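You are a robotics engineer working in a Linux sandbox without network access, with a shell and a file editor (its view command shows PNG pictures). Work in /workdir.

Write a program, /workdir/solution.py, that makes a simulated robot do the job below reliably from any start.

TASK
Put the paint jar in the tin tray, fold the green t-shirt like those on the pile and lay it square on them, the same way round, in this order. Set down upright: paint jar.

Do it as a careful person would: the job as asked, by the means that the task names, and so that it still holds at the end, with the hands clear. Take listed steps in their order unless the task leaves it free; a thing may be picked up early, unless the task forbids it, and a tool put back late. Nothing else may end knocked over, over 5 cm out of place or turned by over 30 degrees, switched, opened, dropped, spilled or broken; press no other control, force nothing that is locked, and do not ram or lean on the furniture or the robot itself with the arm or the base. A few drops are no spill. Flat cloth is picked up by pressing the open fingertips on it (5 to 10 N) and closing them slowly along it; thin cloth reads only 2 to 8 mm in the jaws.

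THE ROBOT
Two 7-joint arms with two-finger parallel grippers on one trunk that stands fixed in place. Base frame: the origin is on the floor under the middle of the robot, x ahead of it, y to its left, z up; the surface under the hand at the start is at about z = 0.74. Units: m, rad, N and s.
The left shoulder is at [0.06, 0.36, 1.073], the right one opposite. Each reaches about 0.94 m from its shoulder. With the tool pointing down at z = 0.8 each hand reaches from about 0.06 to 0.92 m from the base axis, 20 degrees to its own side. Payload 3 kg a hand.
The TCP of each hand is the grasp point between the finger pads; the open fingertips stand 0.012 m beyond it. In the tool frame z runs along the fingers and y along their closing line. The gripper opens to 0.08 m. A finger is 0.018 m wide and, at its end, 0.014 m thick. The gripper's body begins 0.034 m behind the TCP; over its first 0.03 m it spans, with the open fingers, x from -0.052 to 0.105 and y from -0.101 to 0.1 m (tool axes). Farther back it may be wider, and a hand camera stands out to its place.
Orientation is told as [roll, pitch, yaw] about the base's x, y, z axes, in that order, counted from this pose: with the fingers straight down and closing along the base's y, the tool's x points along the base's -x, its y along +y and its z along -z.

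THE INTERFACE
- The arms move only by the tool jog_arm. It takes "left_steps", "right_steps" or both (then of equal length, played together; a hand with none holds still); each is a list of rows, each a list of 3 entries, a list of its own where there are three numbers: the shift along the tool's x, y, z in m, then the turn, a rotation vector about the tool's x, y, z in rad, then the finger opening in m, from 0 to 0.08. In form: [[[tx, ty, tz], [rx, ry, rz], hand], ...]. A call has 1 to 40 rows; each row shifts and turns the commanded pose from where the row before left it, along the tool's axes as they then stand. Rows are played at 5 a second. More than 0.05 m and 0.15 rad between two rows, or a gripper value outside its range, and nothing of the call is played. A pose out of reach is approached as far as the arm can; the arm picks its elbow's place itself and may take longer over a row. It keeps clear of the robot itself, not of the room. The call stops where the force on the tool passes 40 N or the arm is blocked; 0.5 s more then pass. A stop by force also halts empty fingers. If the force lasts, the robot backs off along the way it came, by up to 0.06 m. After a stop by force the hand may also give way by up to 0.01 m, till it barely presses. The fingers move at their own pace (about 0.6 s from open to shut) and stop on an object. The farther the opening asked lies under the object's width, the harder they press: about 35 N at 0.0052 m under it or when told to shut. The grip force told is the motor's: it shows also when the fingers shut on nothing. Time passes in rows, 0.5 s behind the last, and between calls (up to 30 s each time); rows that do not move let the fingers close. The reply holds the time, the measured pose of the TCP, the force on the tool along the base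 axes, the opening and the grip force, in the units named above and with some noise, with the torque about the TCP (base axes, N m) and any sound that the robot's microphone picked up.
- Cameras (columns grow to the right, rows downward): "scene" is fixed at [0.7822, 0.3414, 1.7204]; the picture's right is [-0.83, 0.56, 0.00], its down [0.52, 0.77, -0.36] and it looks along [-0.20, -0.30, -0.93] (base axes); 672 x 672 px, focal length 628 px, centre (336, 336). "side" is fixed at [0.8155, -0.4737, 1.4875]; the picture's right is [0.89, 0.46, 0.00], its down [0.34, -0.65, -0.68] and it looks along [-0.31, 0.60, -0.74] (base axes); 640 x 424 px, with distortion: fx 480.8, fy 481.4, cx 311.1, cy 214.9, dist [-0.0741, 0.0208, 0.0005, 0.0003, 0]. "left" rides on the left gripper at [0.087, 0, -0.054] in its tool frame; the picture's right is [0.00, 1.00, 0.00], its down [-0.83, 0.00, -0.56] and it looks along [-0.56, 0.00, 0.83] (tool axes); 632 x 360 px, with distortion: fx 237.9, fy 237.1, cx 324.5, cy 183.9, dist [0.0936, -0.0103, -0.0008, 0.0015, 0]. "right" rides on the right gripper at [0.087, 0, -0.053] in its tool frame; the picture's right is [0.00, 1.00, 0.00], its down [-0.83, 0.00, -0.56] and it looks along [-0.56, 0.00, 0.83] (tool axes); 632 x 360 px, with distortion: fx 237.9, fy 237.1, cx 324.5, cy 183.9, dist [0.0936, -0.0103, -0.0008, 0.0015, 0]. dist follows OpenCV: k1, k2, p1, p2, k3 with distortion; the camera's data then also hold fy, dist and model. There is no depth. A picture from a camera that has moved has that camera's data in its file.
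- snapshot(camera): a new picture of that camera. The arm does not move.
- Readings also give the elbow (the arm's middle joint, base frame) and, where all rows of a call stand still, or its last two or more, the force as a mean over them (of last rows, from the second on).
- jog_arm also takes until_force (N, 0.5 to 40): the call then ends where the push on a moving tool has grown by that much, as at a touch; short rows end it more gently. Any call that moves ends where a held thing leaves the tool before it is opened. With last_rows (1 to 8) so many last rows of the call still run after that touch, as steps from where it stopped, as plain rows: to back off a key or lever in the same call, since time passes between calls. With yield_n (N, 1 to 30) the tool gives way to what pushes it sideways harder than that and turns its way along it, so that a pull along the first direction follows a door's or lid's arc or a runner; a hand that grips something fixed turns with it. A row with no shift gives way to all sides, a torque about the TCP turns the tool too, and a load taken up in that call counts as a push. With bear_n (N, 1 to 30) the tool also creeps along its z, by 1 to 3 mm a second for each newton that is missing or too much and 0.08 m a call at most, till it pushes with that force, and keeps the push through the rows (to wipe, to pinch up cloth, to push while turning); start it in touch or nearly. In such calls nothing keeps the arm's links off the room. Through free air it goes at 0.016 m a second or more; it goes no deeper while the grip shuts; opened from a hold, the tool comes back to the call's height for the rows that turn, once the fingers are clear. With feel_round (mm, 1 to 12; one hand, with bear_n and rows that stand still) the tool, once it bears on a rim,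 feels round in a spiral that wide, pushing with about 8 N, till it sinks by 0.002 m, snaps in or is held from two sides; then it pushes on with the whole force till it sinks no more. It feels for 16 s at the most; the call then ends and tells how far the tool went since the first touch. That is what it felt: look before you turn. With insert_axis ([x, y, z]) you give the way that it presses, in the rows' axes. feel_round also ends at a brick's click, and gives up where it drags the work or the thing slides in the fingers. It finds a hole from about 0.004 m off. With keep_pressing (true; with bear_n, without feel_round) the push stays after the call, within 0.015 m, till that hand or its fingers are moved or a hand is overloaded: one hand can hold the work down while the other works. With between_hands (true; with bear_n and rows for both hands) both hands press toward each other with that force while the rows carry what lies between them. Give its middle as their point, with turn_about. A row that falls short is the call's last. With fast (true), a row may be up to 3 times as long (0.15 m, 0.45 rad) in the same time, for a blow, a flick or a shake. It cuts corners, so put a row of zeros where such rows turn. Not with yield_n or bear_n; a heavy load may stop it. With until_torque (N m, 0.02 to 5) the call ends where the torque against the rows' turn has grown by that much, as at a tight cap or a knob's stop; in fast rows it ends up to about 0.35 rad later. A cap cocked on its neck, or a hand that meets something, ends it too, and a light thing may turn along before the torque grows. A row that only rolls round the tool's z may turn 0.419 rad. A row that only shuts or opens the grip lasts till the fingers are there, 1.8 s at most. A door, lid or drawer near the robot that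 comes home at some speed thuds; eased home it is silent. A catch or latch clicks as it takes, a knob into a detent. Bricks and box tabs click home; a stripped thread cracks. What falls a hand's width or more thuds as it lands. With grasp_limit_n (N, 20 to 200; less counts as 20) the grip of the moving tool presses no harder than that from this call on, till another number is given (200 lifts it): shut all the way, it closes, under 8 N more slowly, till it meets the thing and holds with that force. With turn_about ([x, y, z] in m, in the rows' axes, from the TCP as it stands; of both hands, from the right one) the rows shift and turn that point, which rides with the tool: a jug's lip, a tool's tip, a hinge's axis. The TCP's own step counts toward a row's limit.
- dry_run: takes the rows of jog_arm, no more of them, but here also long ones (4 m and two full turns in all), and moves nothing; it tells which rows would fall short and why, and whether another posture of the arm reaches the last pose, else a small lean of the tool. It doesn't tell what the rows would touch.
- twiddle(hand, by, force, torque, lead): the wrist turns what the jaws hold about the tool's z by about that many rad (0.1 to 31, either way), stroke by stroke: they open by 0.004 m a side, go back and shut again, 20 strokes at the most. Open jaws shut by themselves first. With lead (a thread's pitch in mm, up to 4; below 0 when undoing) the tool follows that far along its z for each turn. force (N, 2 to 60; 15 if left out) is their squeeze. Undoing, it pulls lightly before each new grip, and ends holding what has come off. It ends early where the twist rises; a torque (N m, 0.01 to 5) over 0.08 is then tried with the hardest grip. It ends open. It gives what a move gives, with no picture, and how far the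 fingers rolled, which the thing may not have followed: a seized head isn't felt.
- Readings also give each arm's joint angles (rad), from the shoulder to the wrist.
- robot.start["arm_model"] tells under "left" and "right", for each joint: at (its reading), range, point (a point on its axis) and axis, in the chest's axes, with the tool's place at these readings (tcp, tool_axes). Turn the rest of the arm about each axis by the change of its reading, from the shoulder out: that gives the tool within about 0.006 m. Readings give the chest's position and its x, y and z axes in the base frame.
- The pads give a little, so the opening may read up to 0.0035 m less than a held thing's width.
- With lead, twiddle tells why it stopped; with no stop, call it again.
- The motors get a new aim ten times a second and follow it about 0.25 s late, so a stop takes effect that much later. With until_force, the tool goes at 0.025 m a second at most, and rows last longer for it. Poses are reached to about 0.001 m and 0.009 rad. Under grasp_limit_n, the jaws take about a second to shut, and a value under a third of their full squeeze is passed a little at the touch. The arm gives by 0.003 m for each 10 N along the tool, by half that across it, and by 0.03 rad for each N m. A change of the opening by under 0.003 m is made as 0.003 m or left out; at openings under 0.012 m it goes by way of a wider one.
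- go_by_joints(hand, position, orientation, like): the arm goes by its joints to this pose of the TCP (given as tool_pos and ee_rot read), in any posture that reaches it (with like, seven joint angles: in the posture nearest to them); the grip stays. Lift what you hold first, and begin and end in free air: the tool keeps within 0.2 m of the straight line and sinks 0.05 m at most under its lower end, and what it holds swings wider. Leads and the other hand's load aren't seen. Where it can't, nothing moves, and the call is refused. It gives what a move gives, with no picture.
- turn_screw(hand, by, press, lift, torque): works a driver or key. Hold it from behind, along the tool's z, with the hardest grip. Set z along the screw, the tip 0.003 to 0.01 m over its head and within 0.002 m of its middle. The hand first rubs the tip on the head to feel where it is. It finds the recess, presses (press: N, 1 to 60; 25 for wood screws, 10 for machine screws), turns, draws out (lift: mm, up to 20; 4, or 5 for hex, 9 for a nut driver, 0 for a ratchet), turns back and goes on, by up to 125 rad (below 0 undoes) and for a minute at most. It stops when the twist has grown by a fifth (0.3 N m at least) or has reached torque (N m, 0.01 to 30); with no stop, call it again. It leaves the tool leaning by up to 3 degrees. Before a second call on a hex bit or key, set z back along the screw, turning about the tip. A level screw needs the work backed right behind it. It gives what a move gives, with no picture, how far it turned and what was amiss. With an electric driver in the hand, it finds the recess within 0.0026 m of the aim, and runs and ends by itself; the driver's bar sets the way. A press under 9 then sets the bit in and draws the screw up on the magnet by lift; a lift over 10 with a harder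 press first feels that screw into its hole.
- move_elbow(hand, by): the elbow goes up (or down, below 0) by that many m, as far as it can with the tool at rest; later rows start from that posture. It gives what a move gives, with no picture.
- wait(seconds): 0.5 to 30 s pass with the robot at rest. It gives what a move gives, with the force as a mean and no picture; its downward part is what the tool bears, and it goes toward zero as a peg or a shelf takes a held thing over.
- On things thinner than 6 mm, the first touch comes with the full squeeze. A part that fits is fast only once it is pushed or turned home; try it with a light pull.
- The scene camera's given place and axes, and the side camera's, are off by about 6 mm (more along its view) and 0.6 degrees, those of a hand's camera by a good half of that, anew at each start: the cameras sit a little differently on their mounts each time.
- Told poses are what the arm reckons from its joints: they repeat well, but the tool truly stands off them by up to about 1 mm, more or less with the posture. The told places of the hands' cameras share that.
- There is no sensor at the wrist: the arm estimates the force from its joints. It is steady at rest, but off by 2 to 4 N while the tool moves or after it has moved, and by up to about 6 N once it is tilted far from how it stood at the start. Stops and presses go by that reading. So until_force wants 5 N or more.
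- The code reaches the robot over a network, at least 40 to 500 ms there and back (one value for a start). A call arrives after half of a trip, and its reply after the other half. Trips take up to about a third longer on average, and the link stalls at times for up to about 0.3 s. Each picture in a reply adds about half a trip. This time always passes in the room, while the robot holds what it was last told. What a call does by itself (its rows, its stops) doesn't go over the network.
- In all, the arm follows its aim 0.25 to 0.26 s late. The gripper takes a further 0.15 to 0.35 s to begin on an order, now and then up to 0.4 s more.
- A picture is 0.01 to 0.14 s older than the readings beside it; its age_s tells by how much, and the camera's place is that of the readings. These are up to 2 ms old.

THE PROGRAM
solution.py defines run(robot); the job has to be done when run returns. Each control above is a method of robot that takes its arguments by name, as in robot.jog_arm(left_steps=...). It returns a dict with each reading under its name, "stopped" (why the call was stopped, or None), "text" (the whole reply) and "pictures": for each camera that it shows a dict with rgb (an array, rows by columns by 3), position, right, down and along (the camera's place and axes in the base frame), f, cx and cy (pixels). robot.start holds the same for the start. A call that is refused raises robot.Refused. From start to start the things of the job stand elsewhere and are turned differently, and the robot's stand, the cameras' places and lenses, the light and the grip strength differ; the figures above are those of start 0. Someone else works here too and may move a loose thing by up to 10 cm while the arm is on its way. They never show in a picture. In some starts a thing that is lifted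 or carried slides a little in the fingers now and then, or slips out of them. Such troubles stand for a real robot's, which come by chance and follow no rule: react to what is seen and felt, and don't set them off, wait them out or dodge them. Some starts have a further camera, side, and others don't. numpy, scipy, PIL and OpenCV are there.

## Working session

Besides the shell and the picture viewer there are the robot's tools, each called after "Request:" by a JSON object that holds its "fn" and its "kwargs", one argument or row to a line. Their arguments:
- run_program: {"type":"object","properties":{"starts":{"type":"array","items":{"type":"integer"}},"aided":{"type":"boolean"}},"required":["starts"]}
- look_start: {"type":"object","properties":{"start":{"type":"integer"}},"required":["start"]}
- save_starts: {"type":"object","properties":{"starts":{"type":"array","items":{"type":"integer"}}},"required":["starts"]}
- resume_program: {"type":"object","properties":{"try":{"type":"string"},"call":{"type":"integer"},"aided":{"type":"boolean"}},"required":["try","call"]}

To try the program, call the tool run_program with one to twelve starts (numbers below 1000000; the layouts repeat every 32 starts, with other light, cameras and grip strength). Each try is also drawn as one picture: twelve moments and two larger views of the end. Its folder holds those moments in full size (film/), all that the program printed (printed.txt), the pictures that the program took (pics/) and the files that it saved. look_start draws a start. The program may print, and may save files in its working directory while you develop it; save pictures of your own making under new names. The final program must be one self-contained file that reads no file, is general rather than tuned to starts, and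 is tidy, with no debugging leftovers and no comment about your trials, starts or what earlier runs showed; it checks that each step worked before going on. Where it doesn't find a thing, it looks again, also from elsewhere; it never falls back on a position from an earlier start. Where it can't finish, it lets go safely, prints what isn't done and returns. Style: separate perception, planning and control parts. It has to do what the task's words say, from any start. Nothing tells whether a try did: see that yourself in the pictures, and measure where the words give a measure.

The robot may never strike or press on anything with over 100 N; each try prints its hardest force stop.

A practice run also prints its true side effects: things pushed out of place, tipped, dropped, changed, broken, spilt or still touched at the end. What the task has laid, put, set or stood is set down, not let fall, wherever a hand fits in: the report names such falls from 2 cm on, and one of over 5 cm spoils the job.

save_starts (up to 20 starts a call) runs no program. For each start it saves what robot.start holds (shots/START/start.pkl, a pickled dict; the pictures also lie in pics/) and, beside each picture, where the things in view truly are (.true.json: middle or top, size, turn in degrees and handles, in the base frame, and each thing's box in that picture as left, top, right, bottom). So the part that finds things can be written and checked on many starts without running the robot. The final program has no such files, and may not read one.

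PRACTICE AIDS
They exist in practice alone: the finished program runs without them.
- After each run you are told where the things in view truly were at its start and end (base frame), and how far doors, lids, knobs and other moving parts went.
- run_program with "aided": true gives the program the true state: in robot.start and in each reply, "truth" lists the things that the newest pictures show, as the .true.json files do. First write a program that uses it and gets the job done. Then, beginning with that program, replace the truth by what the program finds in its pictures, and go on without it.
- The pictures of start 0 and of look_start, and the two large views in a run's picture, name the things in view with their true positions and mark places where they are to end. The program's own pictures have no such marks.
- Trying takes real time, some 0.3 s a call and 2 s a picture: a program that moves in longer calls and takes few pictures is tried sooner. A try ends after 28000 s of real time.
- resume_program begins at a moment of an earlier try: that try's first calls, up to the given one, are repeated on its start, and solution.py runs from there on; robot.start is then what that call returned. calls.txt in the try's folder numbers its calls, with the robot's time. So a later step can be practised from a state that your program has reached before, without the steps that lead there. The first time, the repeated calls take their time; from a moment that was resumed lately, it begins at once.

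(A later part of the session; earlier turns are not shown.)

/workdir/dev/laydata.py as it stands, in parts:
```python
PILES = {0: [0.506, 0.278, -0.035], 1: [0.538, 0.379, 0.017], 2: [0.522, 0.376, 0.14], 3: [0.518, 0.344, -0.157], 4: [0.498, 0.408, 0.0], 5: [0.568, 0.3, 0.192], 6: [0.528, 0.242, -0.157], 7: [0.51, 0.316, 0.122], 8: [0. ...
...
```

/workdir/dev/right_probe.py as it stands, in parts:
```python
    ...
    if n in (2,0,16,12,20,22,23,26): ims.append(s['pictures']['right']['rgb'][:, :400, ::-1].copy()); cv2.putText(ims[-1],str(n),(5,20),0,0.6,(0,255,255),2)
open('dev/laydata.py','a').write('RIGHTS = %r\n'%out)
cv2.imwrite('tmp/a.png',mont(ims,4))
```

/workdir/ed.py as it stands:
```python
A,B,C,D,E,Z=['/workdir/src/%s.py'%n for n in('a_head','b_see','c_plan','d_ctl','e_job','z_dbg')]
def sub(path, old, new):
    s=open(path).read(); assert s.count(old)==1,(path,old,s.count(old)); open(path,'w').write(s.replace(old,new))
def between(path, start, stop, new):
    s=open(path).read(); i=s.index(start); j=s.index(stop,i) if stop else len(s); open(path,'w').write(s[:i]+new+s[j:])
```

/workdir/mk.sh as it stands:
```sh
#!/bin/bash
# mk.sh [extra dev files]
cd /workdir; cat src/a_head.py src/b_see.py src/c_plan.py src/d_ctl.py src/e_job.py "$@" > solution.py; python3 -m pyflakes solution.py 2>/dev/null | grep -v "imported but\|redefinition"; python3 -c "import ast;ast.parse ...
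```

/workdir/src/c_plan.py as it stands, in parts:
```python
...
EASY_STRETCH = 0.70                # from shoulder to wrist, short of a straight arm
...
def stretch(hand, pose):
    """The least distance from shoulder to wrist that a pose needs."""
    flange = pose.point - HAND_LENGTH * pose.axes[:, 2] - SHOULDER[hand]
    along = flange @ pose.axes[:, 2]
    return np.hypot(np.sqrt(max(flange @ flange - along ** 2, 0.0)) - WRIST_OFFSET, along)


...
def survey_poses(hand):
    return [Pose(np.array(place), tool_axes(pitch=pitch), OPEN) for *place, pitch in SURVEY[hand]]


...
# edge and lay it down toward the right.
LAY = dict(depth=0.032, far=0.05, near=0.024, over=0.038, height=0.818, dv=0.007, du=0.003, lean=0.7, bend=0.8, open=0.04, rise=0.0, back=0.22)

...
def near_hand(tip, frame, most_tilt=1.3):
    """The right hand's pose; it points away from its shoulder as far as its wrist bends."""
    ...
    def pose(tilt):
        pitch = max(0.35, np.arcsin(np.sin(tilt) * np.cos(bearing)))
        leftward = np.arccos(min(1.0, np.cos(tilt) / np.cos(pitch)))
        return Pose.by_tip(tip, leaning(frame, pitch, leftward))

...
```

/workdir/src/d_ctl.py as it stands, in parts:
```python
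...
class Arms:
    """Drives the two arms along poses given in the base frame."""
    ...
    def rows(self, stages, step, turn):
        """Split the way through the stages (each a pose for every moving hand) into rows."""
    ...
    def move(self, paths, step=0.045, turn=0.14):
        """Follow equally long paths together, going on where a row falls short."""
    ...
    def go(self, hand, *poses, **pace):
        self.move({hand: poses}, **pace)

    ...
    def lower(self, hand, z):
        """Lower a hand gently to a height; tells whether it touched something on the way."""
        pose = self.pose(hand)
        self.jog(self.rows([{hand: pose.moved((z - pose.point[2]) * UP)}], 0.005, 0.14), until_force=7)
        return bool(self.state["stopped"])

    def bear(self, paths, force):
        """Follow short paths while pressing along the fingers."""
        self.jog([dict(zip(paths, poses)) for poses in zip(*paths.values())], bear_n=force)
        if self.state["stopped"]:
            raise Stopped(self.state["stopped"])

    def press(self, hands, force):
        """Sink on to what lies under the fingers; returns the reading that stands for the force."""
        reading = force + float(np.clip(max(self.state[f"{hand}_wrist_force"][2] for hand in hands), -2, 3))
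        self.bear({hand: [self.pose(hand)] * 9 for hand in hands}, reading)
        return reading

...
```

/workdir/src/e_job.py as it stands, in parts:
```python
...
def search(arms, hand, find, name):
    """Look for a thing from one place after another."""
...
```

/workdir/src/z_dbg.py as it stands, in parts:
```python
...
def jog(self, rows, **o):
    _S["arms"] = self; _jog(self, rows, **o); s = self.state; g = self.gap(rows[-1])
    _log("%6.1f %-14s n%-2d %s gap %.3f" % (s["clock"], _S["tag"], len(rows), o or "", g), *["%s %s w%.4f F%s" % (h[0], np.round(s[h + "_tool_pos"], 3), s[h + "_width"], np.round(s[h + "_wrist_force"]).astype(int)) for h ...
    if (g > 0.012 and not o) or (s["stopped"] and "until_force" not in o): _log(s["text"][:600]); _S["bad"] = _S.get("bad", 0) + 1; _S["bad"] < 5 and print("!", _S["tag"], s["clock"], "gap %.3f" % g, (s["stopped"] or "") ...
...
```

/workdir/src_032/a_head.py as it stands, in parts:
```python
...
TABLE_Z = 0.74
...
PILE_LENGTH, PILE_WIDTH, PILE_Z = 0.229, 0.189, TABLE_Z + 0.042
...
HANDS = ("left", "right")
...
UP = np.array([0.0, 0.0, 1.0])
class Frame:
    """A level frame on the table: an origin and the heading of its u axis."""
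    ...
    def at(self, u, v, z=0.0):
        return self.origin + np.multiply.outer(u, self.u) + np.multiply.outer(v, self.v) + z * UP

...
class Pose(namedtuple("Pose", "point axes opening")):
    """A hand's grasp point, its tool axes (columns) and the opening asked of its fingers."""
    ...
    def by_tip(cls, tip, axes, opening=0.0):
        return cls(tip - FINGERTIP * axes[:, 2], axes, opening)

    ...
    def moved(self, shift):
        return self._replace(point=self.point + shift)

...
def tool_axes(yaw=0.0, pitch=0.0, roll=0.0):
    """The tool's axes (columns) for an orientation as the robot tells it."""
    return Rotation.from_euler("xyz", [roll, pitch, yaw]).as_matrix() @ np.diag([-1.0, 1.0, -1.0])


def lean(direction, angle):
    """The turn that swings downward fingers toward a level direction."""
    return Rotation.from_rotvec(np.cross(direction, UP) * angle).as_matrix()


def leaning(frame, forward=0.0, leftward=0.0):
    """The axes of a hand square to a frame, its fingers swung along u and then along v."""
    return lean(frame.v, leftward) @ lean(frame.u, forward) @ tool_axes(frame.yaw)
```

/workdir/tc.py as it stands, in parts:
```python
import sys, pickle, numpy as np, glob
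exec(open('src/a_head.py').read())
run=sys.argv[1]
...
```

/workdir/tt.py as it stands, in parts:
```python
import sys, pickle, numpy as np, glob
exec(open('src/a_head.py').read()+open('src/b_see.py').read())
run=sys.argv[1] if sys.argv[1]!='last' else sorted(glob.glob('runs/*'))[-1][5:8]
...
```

Request:
{"fn": "run_program", "kwargs": {
  "starts": [12,1,7,9,4,6,10,11,14,16,19,26],
  "aided": true
}}

```text
start 12: the program ran to its end; ended at 132 s after 76 calls; force stops 0; side effects: none; picture: runs/035_start12/film.png
truly, at the start (base frame, m): paint jar middle [0.801, 0.166, 0.764], turned 95.0 degrees; tin tray top [0.859, 0.311, 0.744], turned -101.0 degrees; green t-shirt middle [0.641, -0.193, 0.742], its own corners (two of the hem, then the upper outer ends) [[0.419, -0.371, 0.742], [0.401, -0.039, 0.742], [0.742, 0.065, 0.744], [0.769, -0.439, 0.743]], the middle of its top edge [0.844, -0.182, 0.742], 100% lying open; folded green t-shirt middle [0.572, 0.329, 0.771], turned -89.0 degrees; folded green t-shirt middle [0.571, 0.32, 0.75], turned -91.0 degrees
truly, at the end (base frame, m): paint jar middle [0.859, 0.304, 0.768], turned 96.0 degrees; tin tray top [0.859, 0.311, 0.744], turned -101.0 degrees; green t-shirt middle [0.561, 0.327, 0.794], its own corners (two of the hem, then the upper outer ends) [[0.665, 0.388, 0.783], [0.649, 0.265, 0.791], [0.586, 0.303, 0.788], [0.567, 0.281, 0.783]], the middle of its top edge [0.671, 0.347, 0.788], 27% lying open; folded green t-shirt middle [0.572, 0.329, 0.771], turned -89.0 degrees; folded green t-shirt middle [0.571, 0.32, 0.75], turned -91.0 degrees; tin tray middle [0.859, 0.311, 0.75], turned -101.0 degrees
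variant {'roll': 0.1}
B(len 0.436 w 0.173 0.182) B(len 0.221 w 0.180 0.182)

start 1: the program ran to its end; ended at 154 s after 88 calls; force stops 0; side effects: none; picture: runs/035_start1/film.png
truly, at the start (base frame, m): paint jar middle [0.612, 0.181, 0.764], turned -23.0 degrees; tin tray top [0.837, 0.258, 0.744], turned -104.0 degrees; green t-shirt middle [0.628, -0.182, 0.742], its own corners (two of the hem, then the upper outer ends) [[0.427, -0.384, 0.742], [0.372, -0.056, 0.742], [0.7, 0.086, 0.743], [0.783, -0.412, 0.743]], the middle of its top edge [0.828, -0.149, 0.742], 100% lying open; folded green t-shirt middle [0.538, 0.379, 0.771], turned -89.0 degrees; folded green t-shirt middle [0.537, 0.37, 0.75], turned -92.0 degrees; tin tray middle [0.837, 0.258, 0.75], turned -104.0 degrees
truly, at the end (base frame, m): paint jar middle [0.838, 0.257, 0.768], turned -29.0 degrees; tin tray top [0.837, 0.258, 0.744], turned -104.0 degrees; green t-shirt middle [0.528, 0.381, 0.793], its own corners (two of the hem, then the upper outer ends) [[0.631, 0.462, 0.783], [0.6, 0.311, 0.791], [0.572, 0.344, 0.794], [0.553, 0.362, 0.783]], the middle of its top edge [0.642, 0.38, 0.783], 30% lying open; folded green t-shirt middle [0.538, 0.379, 0.771], turned -89.0 degrees; folded green t-shirt middle [0.537, 0.37, 0.75], turned -92.0 degrees
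variant {'roll': 0.2}
! set_jar_down 12.1 gap 0.001 stopped in row 3 (left hand): the held thing left the tool; the comman
Taking the jar again: stopped in row 3 (left hand): the held thing left the tool; the commanded pose is now the measured one
B(len 0.450 w 0.181 0.187) B(len 0.234 w 0.193 0.191)

start 7: the program ran to its end; ended at 176 s after 79 calls; force stops 0; side effects: none; picture: runs/035_start7/film.png
truly, at the start (base frame, m): paint jar middle [0.613, 0.112, 0.764], turned 14.0 degrees; tin tray top [0.773, 0.364, 0.744], turned -80.0 degrees; green t-shirt middle [0.693, -0.156, 0.742], its own corners (two of the hem, then the upper outer ends) [[0.466, -0.328, 0.742], [0.458, 0.005, 0.742], [0.802, 0.099, 0.743], [0.814, -0.405, 0.743]], the middle of its top edge [0.896, -0.151, 0.742], 100% lying open; folded green t-shirt middle [0.51, 0.316, 0.771], turned -83.0 degrees; folded green t-shirt middle [0.512, 0.312, 0.75], turned -86.0 degrees; tin tray middle [0.773, 0.364, 0.75], turned -80.0 degrees
truly, at the end (base frame, m): paint jar middle [0.774, 0.36, 0.768], turned 15.0 degrees; tin tray top [0.773, 0.364, 0.744], turned -80.0 degrees; green t-shirt middle [0.491, 0.306, 0.792], its own corners (two of the hem, then the upper outer ends) [[0.58, 0.388, 0.783], [0.574, 0.252, 0.786], [0.543, 0.285, 0.794], [0.505, 0.262, 0.783]], the middle of its top edge [0.6, 0.338, 0.783], 28% lying open; folded green t-shirt middle [0.51, 0.316, 0.771], turned -83.0 degrees; folded green t-shirt middle [0.512, 0.312, 0.75], turned -86.0 degrees; tin tray middle [0.773, 0.364, 0.75], turned -80.0 degrees
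variant {'roll': 0.1}
B(len 0.441 w 0.178 0.182) B(len 0.229 w 0.182 0.180)

start 9: the program ran to its end; ended at 161 s after 80 calls; force stops 0; side effects: none; picture: runs/035_start9/film.png
truly, at the start (base frame, m): paint jar middle [0.743, 0.203, 0.764], turned -86.0 degrees; tin tray top [0.742, 0.406, 0.744], turned -95.0 degrees; green t-shirt middle [0.558, -0.112, 0.742], its own corners (two of the hem, then the upper outer ends) [[0.351, -0.308, 0.742], [0.307, 0.022, 0.742], [0.639, 0.153, 0.743], [0.705, -0.347, 0.743]], the middle of its top edge [0.759, -0.085, 0.742], 100% lying open; folded green t-shirt middle [0.484, 0.356, 0.771], turned -79.0 degrees; folded green t-shirt middle [0.486, 0.354, 0.75], turned -82.0 degrees; tin tray middle [0.742, 0.406, 0.75], turned -95.0 degrees
truly, at the end (base frame, m): paint jar middle [0.743, 0.403, 0.768], turned -86.0 degrees; tin tray top [0.742, 0.406, 0.744], turned -95.0 degrees; green t-shirt middle [0.467, 0.352, 0.794], its own corners (two of the hem, then the upper outer ends) [[0.559, 0.409, 0.783], [0.568, 0.309, 0.783], [0.477, 0.384, 0.794], [0.495, 0.303, 0.783]], the middle of its top edge [0.575, 0.379, 0.783], 27% lying open; folded green t-shirt middle [0.484, 0.356, 0.771], turned -79.0 degrees; folded green t-shirt middle [0.486, 0.354, 0.75], turned -82.0 degrees; tin tray middle [0.742, 0.406, 0.75], turned -95.0 degrees
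variant {'roll': 0.2}
B(len 0.439 w 0.175 0.182) B(len 0.224 w 0.180 0.182)

start 4: the program ran to its end; ended at 152 s after 88 calls; force stops 0; side effects: none; picture: runs/035_start4/film.png
truly, at the start (base frame, m): paint jar middle [0.697, 0.277, 0.764], turned -109.0 degrees; tin tray top [0.767, 0.484, 0.744], turned -104.0 degrees; green t-shirt middle [0.614, -0.089, 0.742], its own corners (two of the hem, then the upper outer ends) [[0.4, -0.278, 0.742], [0.367, 0.054, 0.742], [0.704, 0.173, 0.743], [0.753, -0.329, 0.743]], the middle of its top edge [0.816, -0.07, 0.742], 100% lying open; folded green t-shirt middle [0.498, 0.408, 0.771], turned -90.0 degrees; folded green t-shirt middle [0.496, 0.399, 0.75], turned -93.0 degrees
truly, at the end (base frame, m): paint jar middle [0.769, 0.483, 0.768], turned -109.0 degrees; tin tray top [0.767, 0.484, 0.744], turned -104.0 degrees; green t-shirt middle [0.482, 0.413, 0.793], its own corners (two of the hem, then the upper outer ends) [[0.59, 0.475, 0.783], [0.575, 0.334, 0.787], [0.499, 0.414, 0.791], [0.509, 0.361, 0.783]], the middle of its top edge [0.591, 0.429, 0.787], 27% lying open; folded green t-shirt middle [0.498, 0.408, 0.771], turned -90.0 degrees; folded green t-shirt middle [0.496, 0.399, 0.75], turned -93.0 degrees; tin tray middle [0.767, 0.484, 0.75], turned -104.0 degrees
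variant {'roll': 0.1}
B(len 0.444 w 0.184 0.184) B(len 0.229 w 0.190 0.187)

start 6: the program ran to its end; ended at 155 s after 87 calls; force stops 0; side effects: none; picture: runs/035_start6/film.png
truly, at the start (base frame, m): paint jar middle [0.791, 0.128, 0.764], turned 72.0 degrees; tin tray top [0.811, 0.346, 0.744], turned -66.0 degrees; green t-shirt middle [0.639, -0.169, 0.742], its own corners (two of the hem, then the upper outer ends) [[0.447, -0.38, 0.742], [0.378, -0.054, 0.742], [0.699, 0.102, 0.743], [0.803, -0.392, 0.743]], the middle of its top edge [0.837, -0.127, 0.742], 100% lying open; folded green t-shirt middle [0.528, 0.242, 0.771], turned -99.0 degrees; folded green t-shirt middle [0.524, 0.229, 0.75], turned -102.0 degrees; tin tray middle [0.811, 0.346, 0.75], turned -66.0 degrees
truly, at the end (base frame, m): paint jar middle [0.815, 0.353, 0.768], turned 72.0 degrees; tin tray top [0.811, 0.346, 0.744], turned -66.0 degrees; green t-shirt middle [0.522, 0.247, 0.794], its own corners (two of the hem, then the upper outer ends) [[0.637, 0.282, 0.783], [0.595, 0.166, 0.791], [0.559, 0.28, 0.794], [0.529, 0.185, 0.783]], the middle of its top edge [0.633, 0.243, 0.784], 26% lying open; folded green t-shirt middle [0.528, 0.242, 0.771], turned -99.0 degrees; folded green t-shirt middle [0.524, 0.229, 0.75], turned -102.0 degrees
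variant {'roll': 0.2}
B(len 0.438 w 0.170 0.182) B(len 0.227 w 0.183 0.182)

start 10: the program ran to its end; ended at 155 s after 87 calls; force stops 0; side effects: none; picture: runs/035_start10/film.png
truly, at the start (base frame, m): paint jar middle [0.675, 0.203, 0.764], turned -158.0 degrees; tin tray top [0.774, 0.399, 0.744], turned -118.0 degrees; green t-shirt middle [0.597, -0.113, 0.742], its own corners (two of the hem, then the upper outer ends) [[0.418, -0.335, 0.742], [0.329, -0.014, 0.742], [0.641, 0.16, 0.743], [0.775, -0.326, 0.743]], the middle of its top edge [0.792, -0.06, 0.742], 100% lying open; folded green t-shirt middle [0.481, 0.356, 0.771], turned -107.0 degrees; folded green t-shirt middle [0.477, 0.349, 0.75], turned -110.0 degrees; tin tray middle [0.774, 0.399, 0.75], turned -118.0 degrees
truly, at the end (base frame, m): paint jar middle [0.776, 0.4, 0.768], turned -157.0 degrees; tin tray top [0.774, 0.399, 0.744], turned -118.0 degrees; green t-shirt middle [0.474, 0.371, 0.795], its own corners (two of the hem, then the upper outer ends) [[0.589, 0.378, 0.783], [0.545, 0.274, 0.787], [0.507, 0.41, 0.8], [0.447, 0.35, 0.783]], the middle of its top edge [0.58, 0.347, 0.789], 26% lying open; folded green t-shirt middle [0.481, 0.356, 0.771], turned -107.0 degrees; folded green t-shirt middle [0.477, 0.349, 0.75], turned -110.0 degrees
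variant {'roll': 0.1}
B(len 0.440 w 0.180 0.184) B(len 0.222 w 0.186 0.184)

start 11: the program ran to its end; ended at 145 s after 80 calls; force stops 0; side effects: none; picture: runs/035_start11/film.png
truly, at the start (base frame, m): paint jar middle [0.64, 0.182, 0.764], turned 101.0 degrees; tin tray top [0.83, 0.35, 0.744], turned -85.0 degrees; green t-shirt middle [0.701, -0.177, 0.742], its own corners (two of the hem, then the upper outer ends) [[0.46, -0.329, 0.742], [0.48, 0.003, 0.742], [0.83, 0.069, 0.743], [0.801, -0.435, 0.743]], the middle of its top edge [0.904, -0.188, 0.742], 100% lying open; folded green t-shirt middle [0.567, 0.358, 0.771], turned -99.0 degrees; folded green t-shirt middle [0.564, 0.345, 0.75], turned -102.0 degrees; tin tray middle [0.83, 0.35, 0.75], turned -85.0 degrees
truly, at the end (base frame, m): paint jar middle [0.832, 0.349, 0.768], turned 102.0 degrees; tin tray top [0.83, 0.35, 0.744], turned -85.0 degrees; green t-shirt middle [0.56, 0.361, 0.793], its own corners (two of the hem, then the upper outer ends) [[0.683, 0.418, 0.775], [0.649, 0.295, 0.784], [0.588, 0.334, 0.791], [0.598, 0.312, 0.783]], the middle of its top edge [0.667, 0.352, 0.788], 28% lying open; folded green t-shirt middle [0.567, 0.358, 0.771], turned -99.0 degrees; folded green t-shirt middle [0.564, 0.345, 0.75], turned -102.0 degrees; tin tray middle [0.83, 0.35, 0.75], turned -85.0 degrees
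variant {'roll': 0.2}
B(len 0.437 w 0.184 0.182) B(len 0.221 w 0.188 0.182)

start 14: the program ran to its end; ended at 142 s after 74 calls; force stops 0; side effects: none; picture: runs/035_start14/film.png
truly, at the start (base frame, m): paint jar middle [0.68, 0.15, 0.764], turned -93.0 degrees; tin tray top [0.707, 0.37, 0.744], turned -91.0 degrees; green t-shirt middle [0.554, -0.136, 0.742], its own corners (two of the hem, then the upper outer ends) [[0.327, -0.308, 0.742], [0.318, 0.025, 0.742], [0.662, 0.119, 0.743], [0.676, -0.385, 0.743]], the middle of its top edge [0.757, -0.131, 0.742], 100% lying open; folded green t-shirt middle [0.483, 0.363, 0.771], turned -93.0 degrees; folded green t-shirt middle [0.481, 0.351, 0.75], turned -96.0 degrees; tin tray middle [0.707, 0.37, 0.75], turned -91.0 degrees
truly, at the end (base frame, m): paint jar middle [0.709, 0.37, 0.768], turned -93.0 degrees; tin tray top [0.707, 0.37, 0.744], turned -91.0 degrees; green t-shirt middle [0.473, 0.366, 0.793], its own corners (two of the hem, then the upper outer ends) [[0.572, 0.428, 0.783], [0.565, 0.296, 0.787], [0.508, 0.347, 0.79], [0.5, 0.331, 0.783]], the middle of its top edge [0.585, 0.366, 0.783], 29% lying open; folded green t-shirt middle [0.483, 0.363, 0.771], turned -93.0 degrees; folded green t-shirt middle [0.481, 0.351, 0.75], turned -96.0 degrees; tin tray middle [0.707, 0.37, 0.75], turned -91.0 degrees
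variant {'roll': 0.1}
B(len 0.436 w 0.177 0.184) B(len 0.222 w 0.188 0.184)

start 16: the program ran to its end; ended at 162 s after 75 calls; force stops 0; side effects: none; picture: runs/035_start16/film.png
truly, at the start (base frame, m): paint jar middle [0.647, 0.151, 0.764], turned 70.0 degrees; tin tray top [0.721, 0.323, 0.744], turned -54.0 degrees; green t-shirt middle [0.64, -0.186, 0.742], its own corners (two of the hem, then the upper outer ends) [[0.406, -0.349, 0.742], [0.412, -0.016, 0.742], [0.759, 0.064, 0.743], [0.75, -0.44, 0.743]], the middle of its top edge [0.843, -0.19, 0.742], 100% lying open; folded green t-shirt middle [0.472, 0.367, 0.771], turned -88.0 degrees; folded green t-shirt middle [0.472, 0.359, 0.75], turned -90.0 degrees; tin tray middle [0.721, 0.323, 0.75], turned -54.0 degrees
truly, at the end (base frame, m): paint jar middle [0.72, 0.317, 0.768], turned 70.0 degrees; tin tray top [0.722, 0.323, 0.744], turned -54.0 degrees; green t-shirt middle [0.46, 0.364, 0.794], its own corners (two of the hem, then the upper outer ends) [[0.565, 0.452, 0.783], [0.558, 0.289, 0.789], [0.489, 0.41, 0.793], [0.479, 0.334, 0.783]], the middle of its top edge [0.569, 0.377, 0.787], 28% lying open; folded green t-shirt middle [0.472, 0.367, 0.771], turned -88.0 degrees; folded green t-shirt middle [0.472, 0.359, 0.75], turned -90.0 degrees; tin tray middle [0.722, 0.323, 0.75], turned -54.0 degrees
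variant {'roll': 0.2}
B(len 0.441 w 0.175 0.183) B(len 0.219 w 0.191 0.184)

start 19: the program ran to its end; ended at 143 s after 88 calls; force stops 0; side effects: none; picture: runs/035_start19/film.png
truly, at the start (base frame, m): paint jar middle [0.795, 0.205, 0.764], turned -115.0 degrees; tin tray top [0.767, 0.369, 0.744], turned -86.0 degrees; green t-shirt middle [0.633, -0.155, 0.742], its own corners (two of the hem, then the upper outer ends) [[0.475, -0.393, 0.742], [0.357, -0.081, 0.742], [0.651, 0.122, 0.743], [0.829, -0.351, 0.743]], the middle of its top edge [0.822, -0.083, 0.742], 100% lying open; folded green t-shirt middle [0.486, 0.224, 0.771], turned -84.0 degrees; folded green t-shirt middle [0.488, 0.219, 0.75], turned -87.0 degrees; tin tray middle [0.767, 0.369, 0.75], turned -86.0 degrees
truly, at the end (base frame, m): paint jar middle [0.765, 0.37, 0.768], turned -116.0 degrees; tin tray top [0.767, 0.369, 0.744], turned -86.0 degrees; green t-shirt middle [0.475, 0.225, 0.795], its own corners (two of the hem, then the upper outer ends) [[0.576, 0.227, 0.783], [0.582, 0.171, 0.79], [0.494, 0.27, 0.796], [0.508, 0.201, 0.784]], the middle of its top edge [0.578, 0.251, 0.792], 25% lying open; folded green t-shirt middle [0.486, 0.224, 0.771], turned -84.0 degrees; folded green t-shirt middle [0.488, 0.219, 0.75], turned -87.0 degrees
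variant {'roll': 0.1}
B(len 0.431 w 0.174 0.178) B(len 0.214 w 0.180 0.179)

start 26: the program ran to its end; ended at 159 s after 86 calls; force stops 0; side effects: none; picture: runs/035_start26/film.png
truly, at the start (base frame, m): paint jar middle [0.741, 0.125, 0.764], turned 115.0 degrees; tin tray top [0.786, 0.355, 0.744], turned -85.0 degrees; green t-shirt middle [0.622, -0.169, 0.742], its own corners (two of the hem, then the upper outer ends) [[0.374, -0.31, 0.742], [0.409, 0.021, 0.742], [0.763, 0.07, 0.743], [0.71, -0.432, 0.743]], the middle of its top edge [0.824, -0.19, 0.742], 100% lying open; folded green t-shirt middle [0.482, 0.374, 0.771], turned -99.0 degrees; folded green t-shirt middle [0.479, 0.36, 0.75], turned -101.0 degrees; tin tray middle [0.786, 0.355, 0.75], turned -85.0 degrees
truly, at the end (base frame, m): paint jar middle [0.785, 0.36, 0.768], turned 116.0 degrees; tin tray top [0.786, 0.355, 0.744], turned -85.0 degrees; green t-shirt middle [0.471, 0.387, 0.795], its own corners (two of the hem, then the upper outer ends) [[0.587, 0.416, 0.783], [0.545, 0.305, 0.787], [0.487, 0.4, 0.792], [0.49, 0.324, 0.783]], the middle of its top edge [0.58, 0.376, 0.788], 26% lying open; folded green t-shirt middle [0.482, 0.374, 0.771], turned -99.0 degrees; folded green t-shirt middle [0.479, 0.36, 0.75], turned -101.0 degrees
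variant {'roll': 0.2}
B(len 0.442 w 0.176 0.179) B(len 0.227 w 0.180 0.178)
```

```bash
cd /workdir && python3 tt.py last; python3 vv.py last pile0,pile-1
```

```text
  1 print  16, -1 -7.4 c -8,6 neck 106,2 top 40 u -97..91 v -93..107
  1 print  11, -9 -6.6 c -9,2 neck 104,0 top 34 u -108..90 v -99..105
  4 print   8, 17 -7.2 c -16,11 neck 91,32 top 43 u -112..82 v -87..113
  4 print   5, 13 -2.5 c -17,10 neck 91,31 top 33 u -113..82 v -90..112
  4 print   6,  6 -4.4 c -16,7 neck 92,24 top 35 u -111..83 v -96..106
  4 print   6,  2 -5.2 c -16,5 neck 92,21 top 35 u -111..83 v -97..105
  6 print  16, 28 -1.0 c -6,15 neck 104,41 top 39 u -101..101 v -62..112
  6 print  14, 24 -0.8 c -7,14 neck 104,39 top 34 u -103..101 v -71..110
  6 print  13,  7 -3.5 c -6,6 neck 104,22 top 37 u -101..97 v -82..99
  6 print  13,  2 -5.2 c -6,3 neck 103,17 top 38 u -102..100 v -81..95
  7 print   8, -0  0.6 c -20,-1 neck 93,19 top 40 u -120..79 v -93..100
  7 print   3,-10  1.1 c -20,-7 neck 92,10 top 30 u -121..93 v -101..95
  9 print   4,  4 -5.1 c -17,2 neck 92,10 top 39 u -107..86 v -84..98
  9 print   0,  1 -5.5 c -18,0 neck 92,8 top 36 u -111..85 v -88..96
  9 print   4, -4 -6.2 c -17,0 neck 93,5 top 37 u -109..86 v -90..95
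 10 print   9, 16 -5.5 c -12,12 neck 93,31 top 44 u -98..92 v -79..108
 10 print   6, 19 -5.3 c -12,16 neck 95,31 top 40 u -104..91 v -78..108
 10 print   5, 12 -6.0 c -11,14 neck 96,24 top 40 u -103..90 v -81..103
 10 print   5,  8 -6.9 c -11,12 neck 97,20 top 41 u -102..90 v -81..101
 11 print   5, 12 -1.3 c -7,3 neck 99,12 top 43 u -98..93 v -97..107
 11 print   7, -1 -7.1 c -7,1 neck 99,9 top 30 u -104..93 v -101..106
 12 print  15,  7  1.0 c -11,4 neck 98,22 top 40 u -109..97 v -77..102
 12 print  13, -2  0.9 c -11,-1 neck 99,16 top 37 u -109..99 v -95..99
 14 print  14, 10 -2.7 c -9,10 neck 101,20 top 37 u -111..93 v -84..110
 14 print  13, -6 -2.9 c -10,2 neck 101,8 top 30 u -112..96 v -96..105
 16 print   4, -1 -6.9 c -10,2 neck 98,13 top 42 u -97..90 v -94..109
 16 print   3,-10 -4.0 c -12,-2 neck 97,6 top 35 u -99..91 v -103..105
 19 print  11, 23 -2.7 c -10,10 neck 92,40 top 49 u -115..89 v -75..106
 19 print   7, 19 -0.2 c -11,8 neck 94,35 top 33 u -114..91 v -79..104
 19 print   8,  4 -7.0 c -10,3 neck 93,19 top 33 u -114..93 v -81..87
 19 print   9,  1 -9.2 c -10,2 neck 94,17 top 33 u -113..93 v -81..86
 26 print  12, 27 -6.1 c -13,21 neck 96,36 top 42 u -106..91 v -55..114
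 26 print  10, 24 -6.7 c -13,20 neck 95,35 top 37 u -106..91 v -63..113
 26 print  10, 13 -9.9 c -12,15 neck 95,24 top 36 u -106..86 v -73..110
 26 print   9,  6 -11.5 c -12,11 neck 96,17 top 39 u -107..87 v -81..103
```

View /workdir/tmp/a.png

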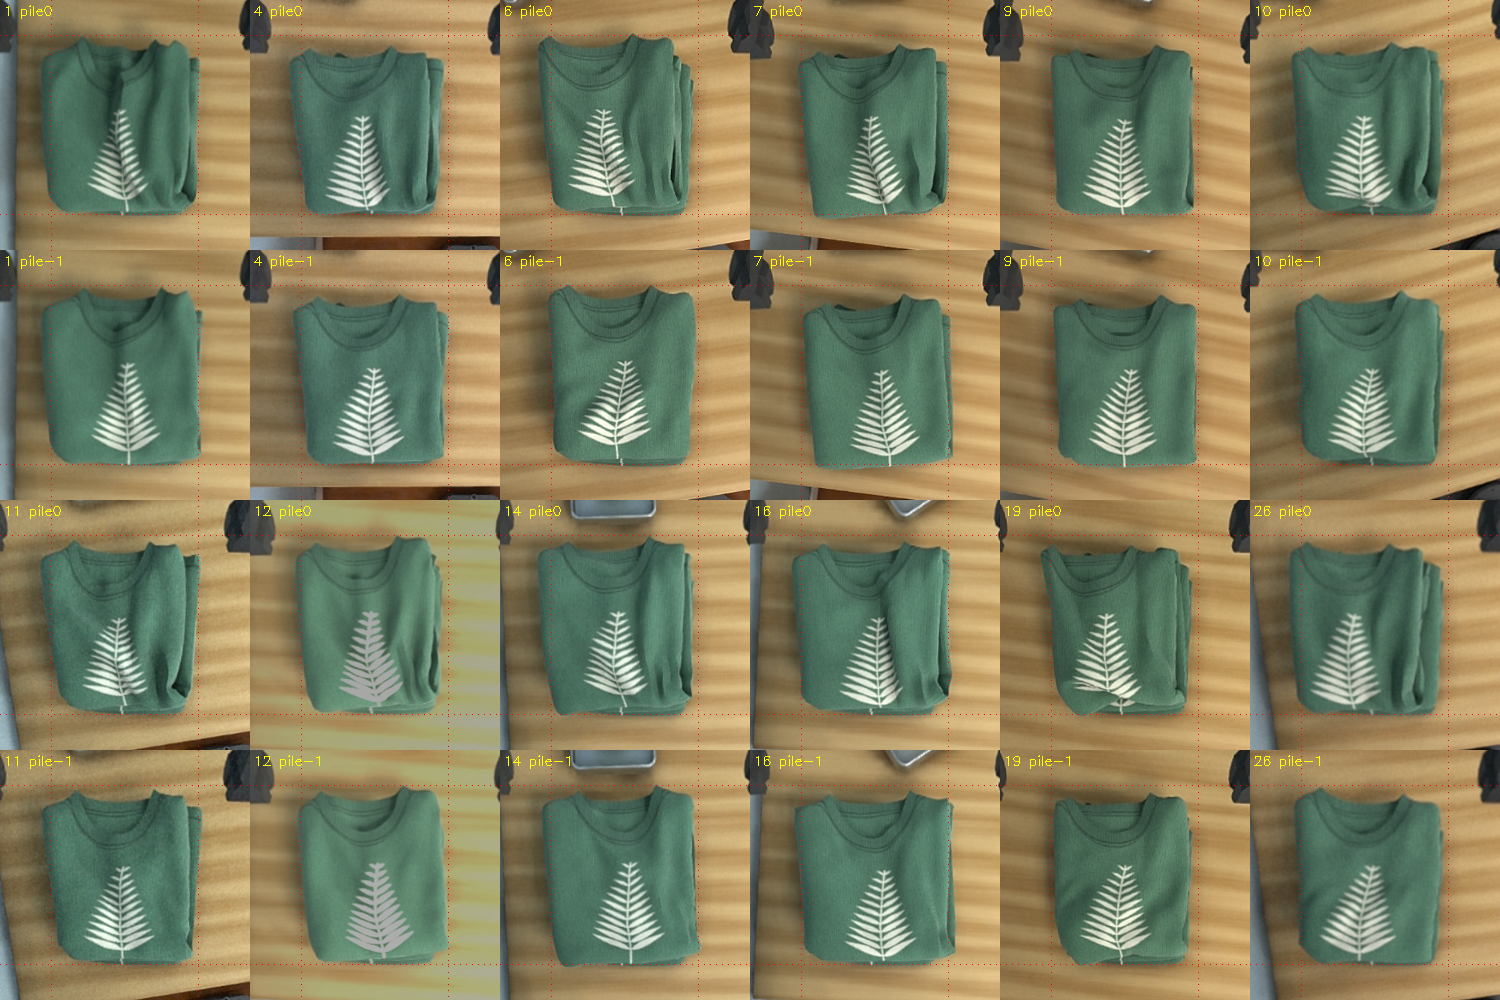

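```bash
cd /workdir && cat > dev/e30.py <<'EOF'

def run(robot):
    arms = Arms(robot)
    arms.move({hand: survey_poses(hand)[:1] for hand in HANDS})
    pile = search(arms, "left", find_pile, "pile")
    def tell(tag):
        T = robot.snapshot(camera="scene")["truth"]; T = T["things"] if isinstance(T, dict) else T
        print(tag, [(t["centre"], t["yaw"], t["tilt"]) for t in T if t["name"].startswith("folded")], np.round(arms.state["left_wrist_force"]), arms.state["left_tool_pos"], arms.state["stopped"])
    tell("start")
    # push from the left side with shut fingers
    p = Pose.by_tip(pile.at(0, PILE_WIDTH / 2 + 0.022, TABLE_Z + 0.008), leaning(pile, 0, 0.0) @ Rotation.from_rotvec([0, 0, 0]).as_matrix(), 0.0)
    top = Pose.by_tip(pile.at(0, -0.02, PILE_Z + 0.008), tool_axes(pile.yaw), 0.07)
    arms.go("left", top.moved(0.05 * UP), top)
    f = arms.press(["left"], 8); tell("pressed")
    arms.bear({"left": [arms.pose("left").moved(-pile.v * d) for d in np.linspace(0, 0.04, 9)]}, f); tell("dragged")
    arms.go("left", arms.pose("left").moved(0.1 * UP))
    p = Pose.by_tip(pile.at(0, -PILE_WIDTH / 2 - 0.08, TABLE_Z + 0.008), tool_axes(pile.yaw), 0.0)
    arms.go("left", p.moved(0.12 * UP), p)
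    arms.jog(arms.rows([{"left": p.moved(0.09 * pile.v)}], 0.005, 0.1), until_force=15); tell("pushed")
    arms.go("left", arms.pose("left").moved(-0.02 * pile.v), p.moved(0.12 * UP))
EOF
./mk.sh dev/e30.py
```

```text
(no output)
```

Request:
{"fn": "run_program", "kwargs": {
  "starts": [27],
  "aided": true
}}

```text
start 27: the program crashed; ended at 9 s after 7 calls; force stops 1, the hardest at 40 N; side effects: tee pile is still touched; picture: runs/036_start27/film.png
truly, at the start (base frame, m): paint jar middle [0.711, 0.314, 0.764], turned 139.0 degrees; tin tray top [0.839, 0.388, 0.744], turned -116.0 degrees; green t-shirt middle [0.669, -0.074, 0.742], its own corners (two of the hem, then the upper outer ends) [[0.436, -0.239, 0.742], [0.439, 0.094, 0.742], [0.786, 0.178, 0.743], [0.782, -0.327, 0.743]], the middle of its top edge [0.872, -0.075, 0.742], 100% lying open; folded green t-shirt middle [0.576, 0.492, 0.771], turned -81.0 degrees; folded green t-shirt middle [0.578, 0.49, 0.75], turned -84.0 degrees; tin tray middle [0.839, 0.388, 0.75], turned -116.0 degrees
truly, at the end (base frame, m): paint jar middle [0.711, 0.314, 0.764], turned 139.0 degrees; tin tray top [0.839, 0.388, 0.744], turned -116.0 degrees; green t-shirt middle [0.669, -0.074, 0.742], its own corners (two of the hem, then the upper outer ends) [[0.436, -0.239, 0.742], [0.439, 0.094, 0.742], [0.786, 0.178, 0.743], [0.782, -0.327, 0.743]], the middle of its top edge [0.872, -0.075, 0.742], 100% lying open; folded green t-shirt middle [0.578, 0.49, 0.769], turned -81.0 degrees; folded green t-shirt middle [0.58, 0.487, 0.75], turned -84.0 degrees; tin tray middle [0.839, 0.388, 0.75], turned -116.0 degrees
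start [([0.576, 0.492, 0.771], -81.0, 0)] [-0. -1. -1.] [0.5199, 0.28, 1.1599] None
pressed [([0.576, 0.492, 0.769], -81.0, 0), ([0.578, 0.49, 0.75], -84.0, 0)] [-0. -1.  2.] [0.5747, 0.4741, 0.7895] None
Traceback (most recent call last):
  File "solution.py", line 1008, in run
    arms.bear({"left": [arms.pose("left").moved(-pile.v * d) for d in np.linspace(0, 0.04, 9)]}, f); tell("dragged")
    ~~~~~~~~~^^^^^^^^^^^^^^^^^^^^^^^^^^^^^^^^^^^^^^^^^^^^^^^^^^^^^^^^^^^^^^^^^^^^^^^^^^^^^^^^^^^^^^
  File "solution.py", line 728, in bear
    raise Stopped(self.state["stopped"])
<run_path>.Stopped: stopped in row 6 (left hand): the force on the tool passed its limit at 40 N (the readings are from after the stop); the commanded pose is now the measured one
```

```bash
cd /workdir && cat > dev/e30.py <<'EOF'

def run(robot):
    arms = Arms(robot)
    arms.move({hand: survey_poses(hand)[:1] for hand in HANDS})
    pile = search(arms, "left", find_pile, "pile")
    def tell(tag):
        T = robot.snapshot(camera="scene")["truth"]; T = T["things"] if isinstance(T, dict) else T
        print(tag, [(t["centre"], t["yaw"], t["tilt"]) for t in T if t["name"].startswith("folded")], np.round(arms.state["left_wrist_force"]), arms.state["left_tool_pos"], (arms.state["stopped"] or "")[:60])
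    p = Pose.by_tip(pile.at(0, PILE_WIDTH / 2 + 0.016, TABLE_Z + 0.006), tool_axes(pile.yaw - np.pi / 2), 0.08)
    q = p._replace(axes=lean(pile.v, 0.15) @ tool_axes(pile.yaw + np.pi / 2))
    arms.go("left", q.moved(0.12 * UP - 0.05 * pile.v), q.moved(0.06 * UP)); tell("above")
    arms.lower("left", q.point[2]); tell("down")
    for k in range(3):
        arms.jog(arms.rows([{"left": arms.pose("left").moved(-0.04 * pile.v)}], 0.005, 0.1), until_force=20); tell("pushed")
    arms.go("left", arms.pose("left").moved(0.015 * pile.v), arms.pose("left").moved(0.12 * UP))
    print(arms.state["left_joint angles"], arms.state["left_elbow"])
EOF
./mk.sh dev/e30.py
```

```text
(no output)
```

Request:
{"fn": "run_program", "kwargs": {
  "starts": [27],
  "aided": true
}}

```text
start 27: the program ran to its end; ended at 18 s after 13 calls; force stops 0; side effects: tee pile was pushed out of place; picture: runs/037_start27/film.png
truly, at the start (base frame, m): paint jar middle [0.711, 0.314, 0.764], turned 139.0 degrees; tin tray top [0.839, 0.388, 0.744], turned -116.0 degrees; green t-shirt middle [0.669, -0.074, 0.742], its own corners (two of the hem, then the upper outer ends) [[0.436, -0.239, 0.742], [0.439, 0.094, 0.742], [0.786, 0.178, 0.743], [0.782, -0.327, 0.743]], the middle of its top edge [0.872, -0.075, 0.742], 100% lying open; folded green t-shirt middle [0.576, 0.492, 0.771], turned -81.0 degrees; folded green t-shirt middle [0.578, 0.49, 0.75], turned -84.0 degrees; tin tray middle [0.839, 0.388, 0.75], turned -116.0 degrees
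truly, at the end (base frame, m): paint jar middle [0.713, 0.311, 0.764], turned 144.0 degrees; tin tray top [0.839, 0.388, 0.744], turned -116.0 degrees; green t-shirt middle [0.669, -0.074, 0.742], its own corners (two of the hem, then the upper outer ends) [[0.436, -0.239, 0.742], [0.439, 0.094, 0.742], [0.786, 0.178, 0.743], [0.782, -0.327, 0.743]], the middle of its top edge [0.872, -0.075, 0.742], 100% lying open; folded green t-shirt middle [0.585, 0.382, 0.771], turned -86.0 degrees; folded green t-shirt middle [0.59, 0.389, 0.75], turned -86.0 degrees; tin tray middle [0.839, 0.388, 0.75], turned -116.0 degrees
above [([0.576, 0.492, 0.771], -81.0, 0), ([0.578, 0.49, 0.75], -84.0, 0)] [-1. -2.  2.] [0.5566, 0.6036, 0.8185] 
down [([0.576, 0.492, 0.771], -81.0, 0), ([0.578, 0.49, 0.75], -84.0, 0)] [ 0. -0.  2.] [0.5557, 0.6028, 0.7582] 
pushed [([0.579, 0.468, 0.75], -86.0, 0), ([0.574, 0.461, 0.771], -86.0, 0)] [-2.  2.  2.] [0.5617, 0.5636, 0.7583] 
pushed [([0.585, 0.429, 0.75], -86.0, 0), ([0.58, 0.422, 0.771], -86.0, 0)] [-1.  1.  3.] [0.5667, 0.5239, 0.7588] 
pushed [([0.59, 0.389, 0.75], -86.0, 0), ([0.585, 0.382, 0.771], -86.0, 0)] [ 0. -0.  1.] [0.572, 0.4839, 0.7587] 
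[0.028, 0.253, -0.237, 2.311, -0.166, 0.581, 1.639] [0.217, 0.3751, 1.3589]
```

```bash
cd /workdir && python3 - <<'EOF'
exec(open('/workdir/ed.py').read())
sub(C,'over=0.038, height=0.818, dv=0.007, du=0.003','over=0.03, height=0.818, dv=0.0, du=0.003')
exec(open('src/a_head.py').read()+open('src/b_see.py').read()+open('src/c_plan.py').read()+open('dev/laydata.py').read())
out=[]
for n,(x,y,a) in PILES.items():
    P=Frame((x,y),a); top=P.at(0.024-0.111+0.003,0.092+0.03,PILE_Z+0.16); s=0
    while stretch("right",near_hand(top-s*P.v,P))>EASY_STRETCH+0.01: s+=0.003
    out.append((round(s,3),n))
print(sorted(out)[::-1][:14])
EOF
```

```text
[(0.138, 27), (0.03, 11), (0.027, 4), (0.015, 1), (0.006, 29), (0.006, 26), (0, 31), (0, 30), (0, 28), (0, 25), (0, 24), (0, 23), (0, 22), (0, 21)]
```

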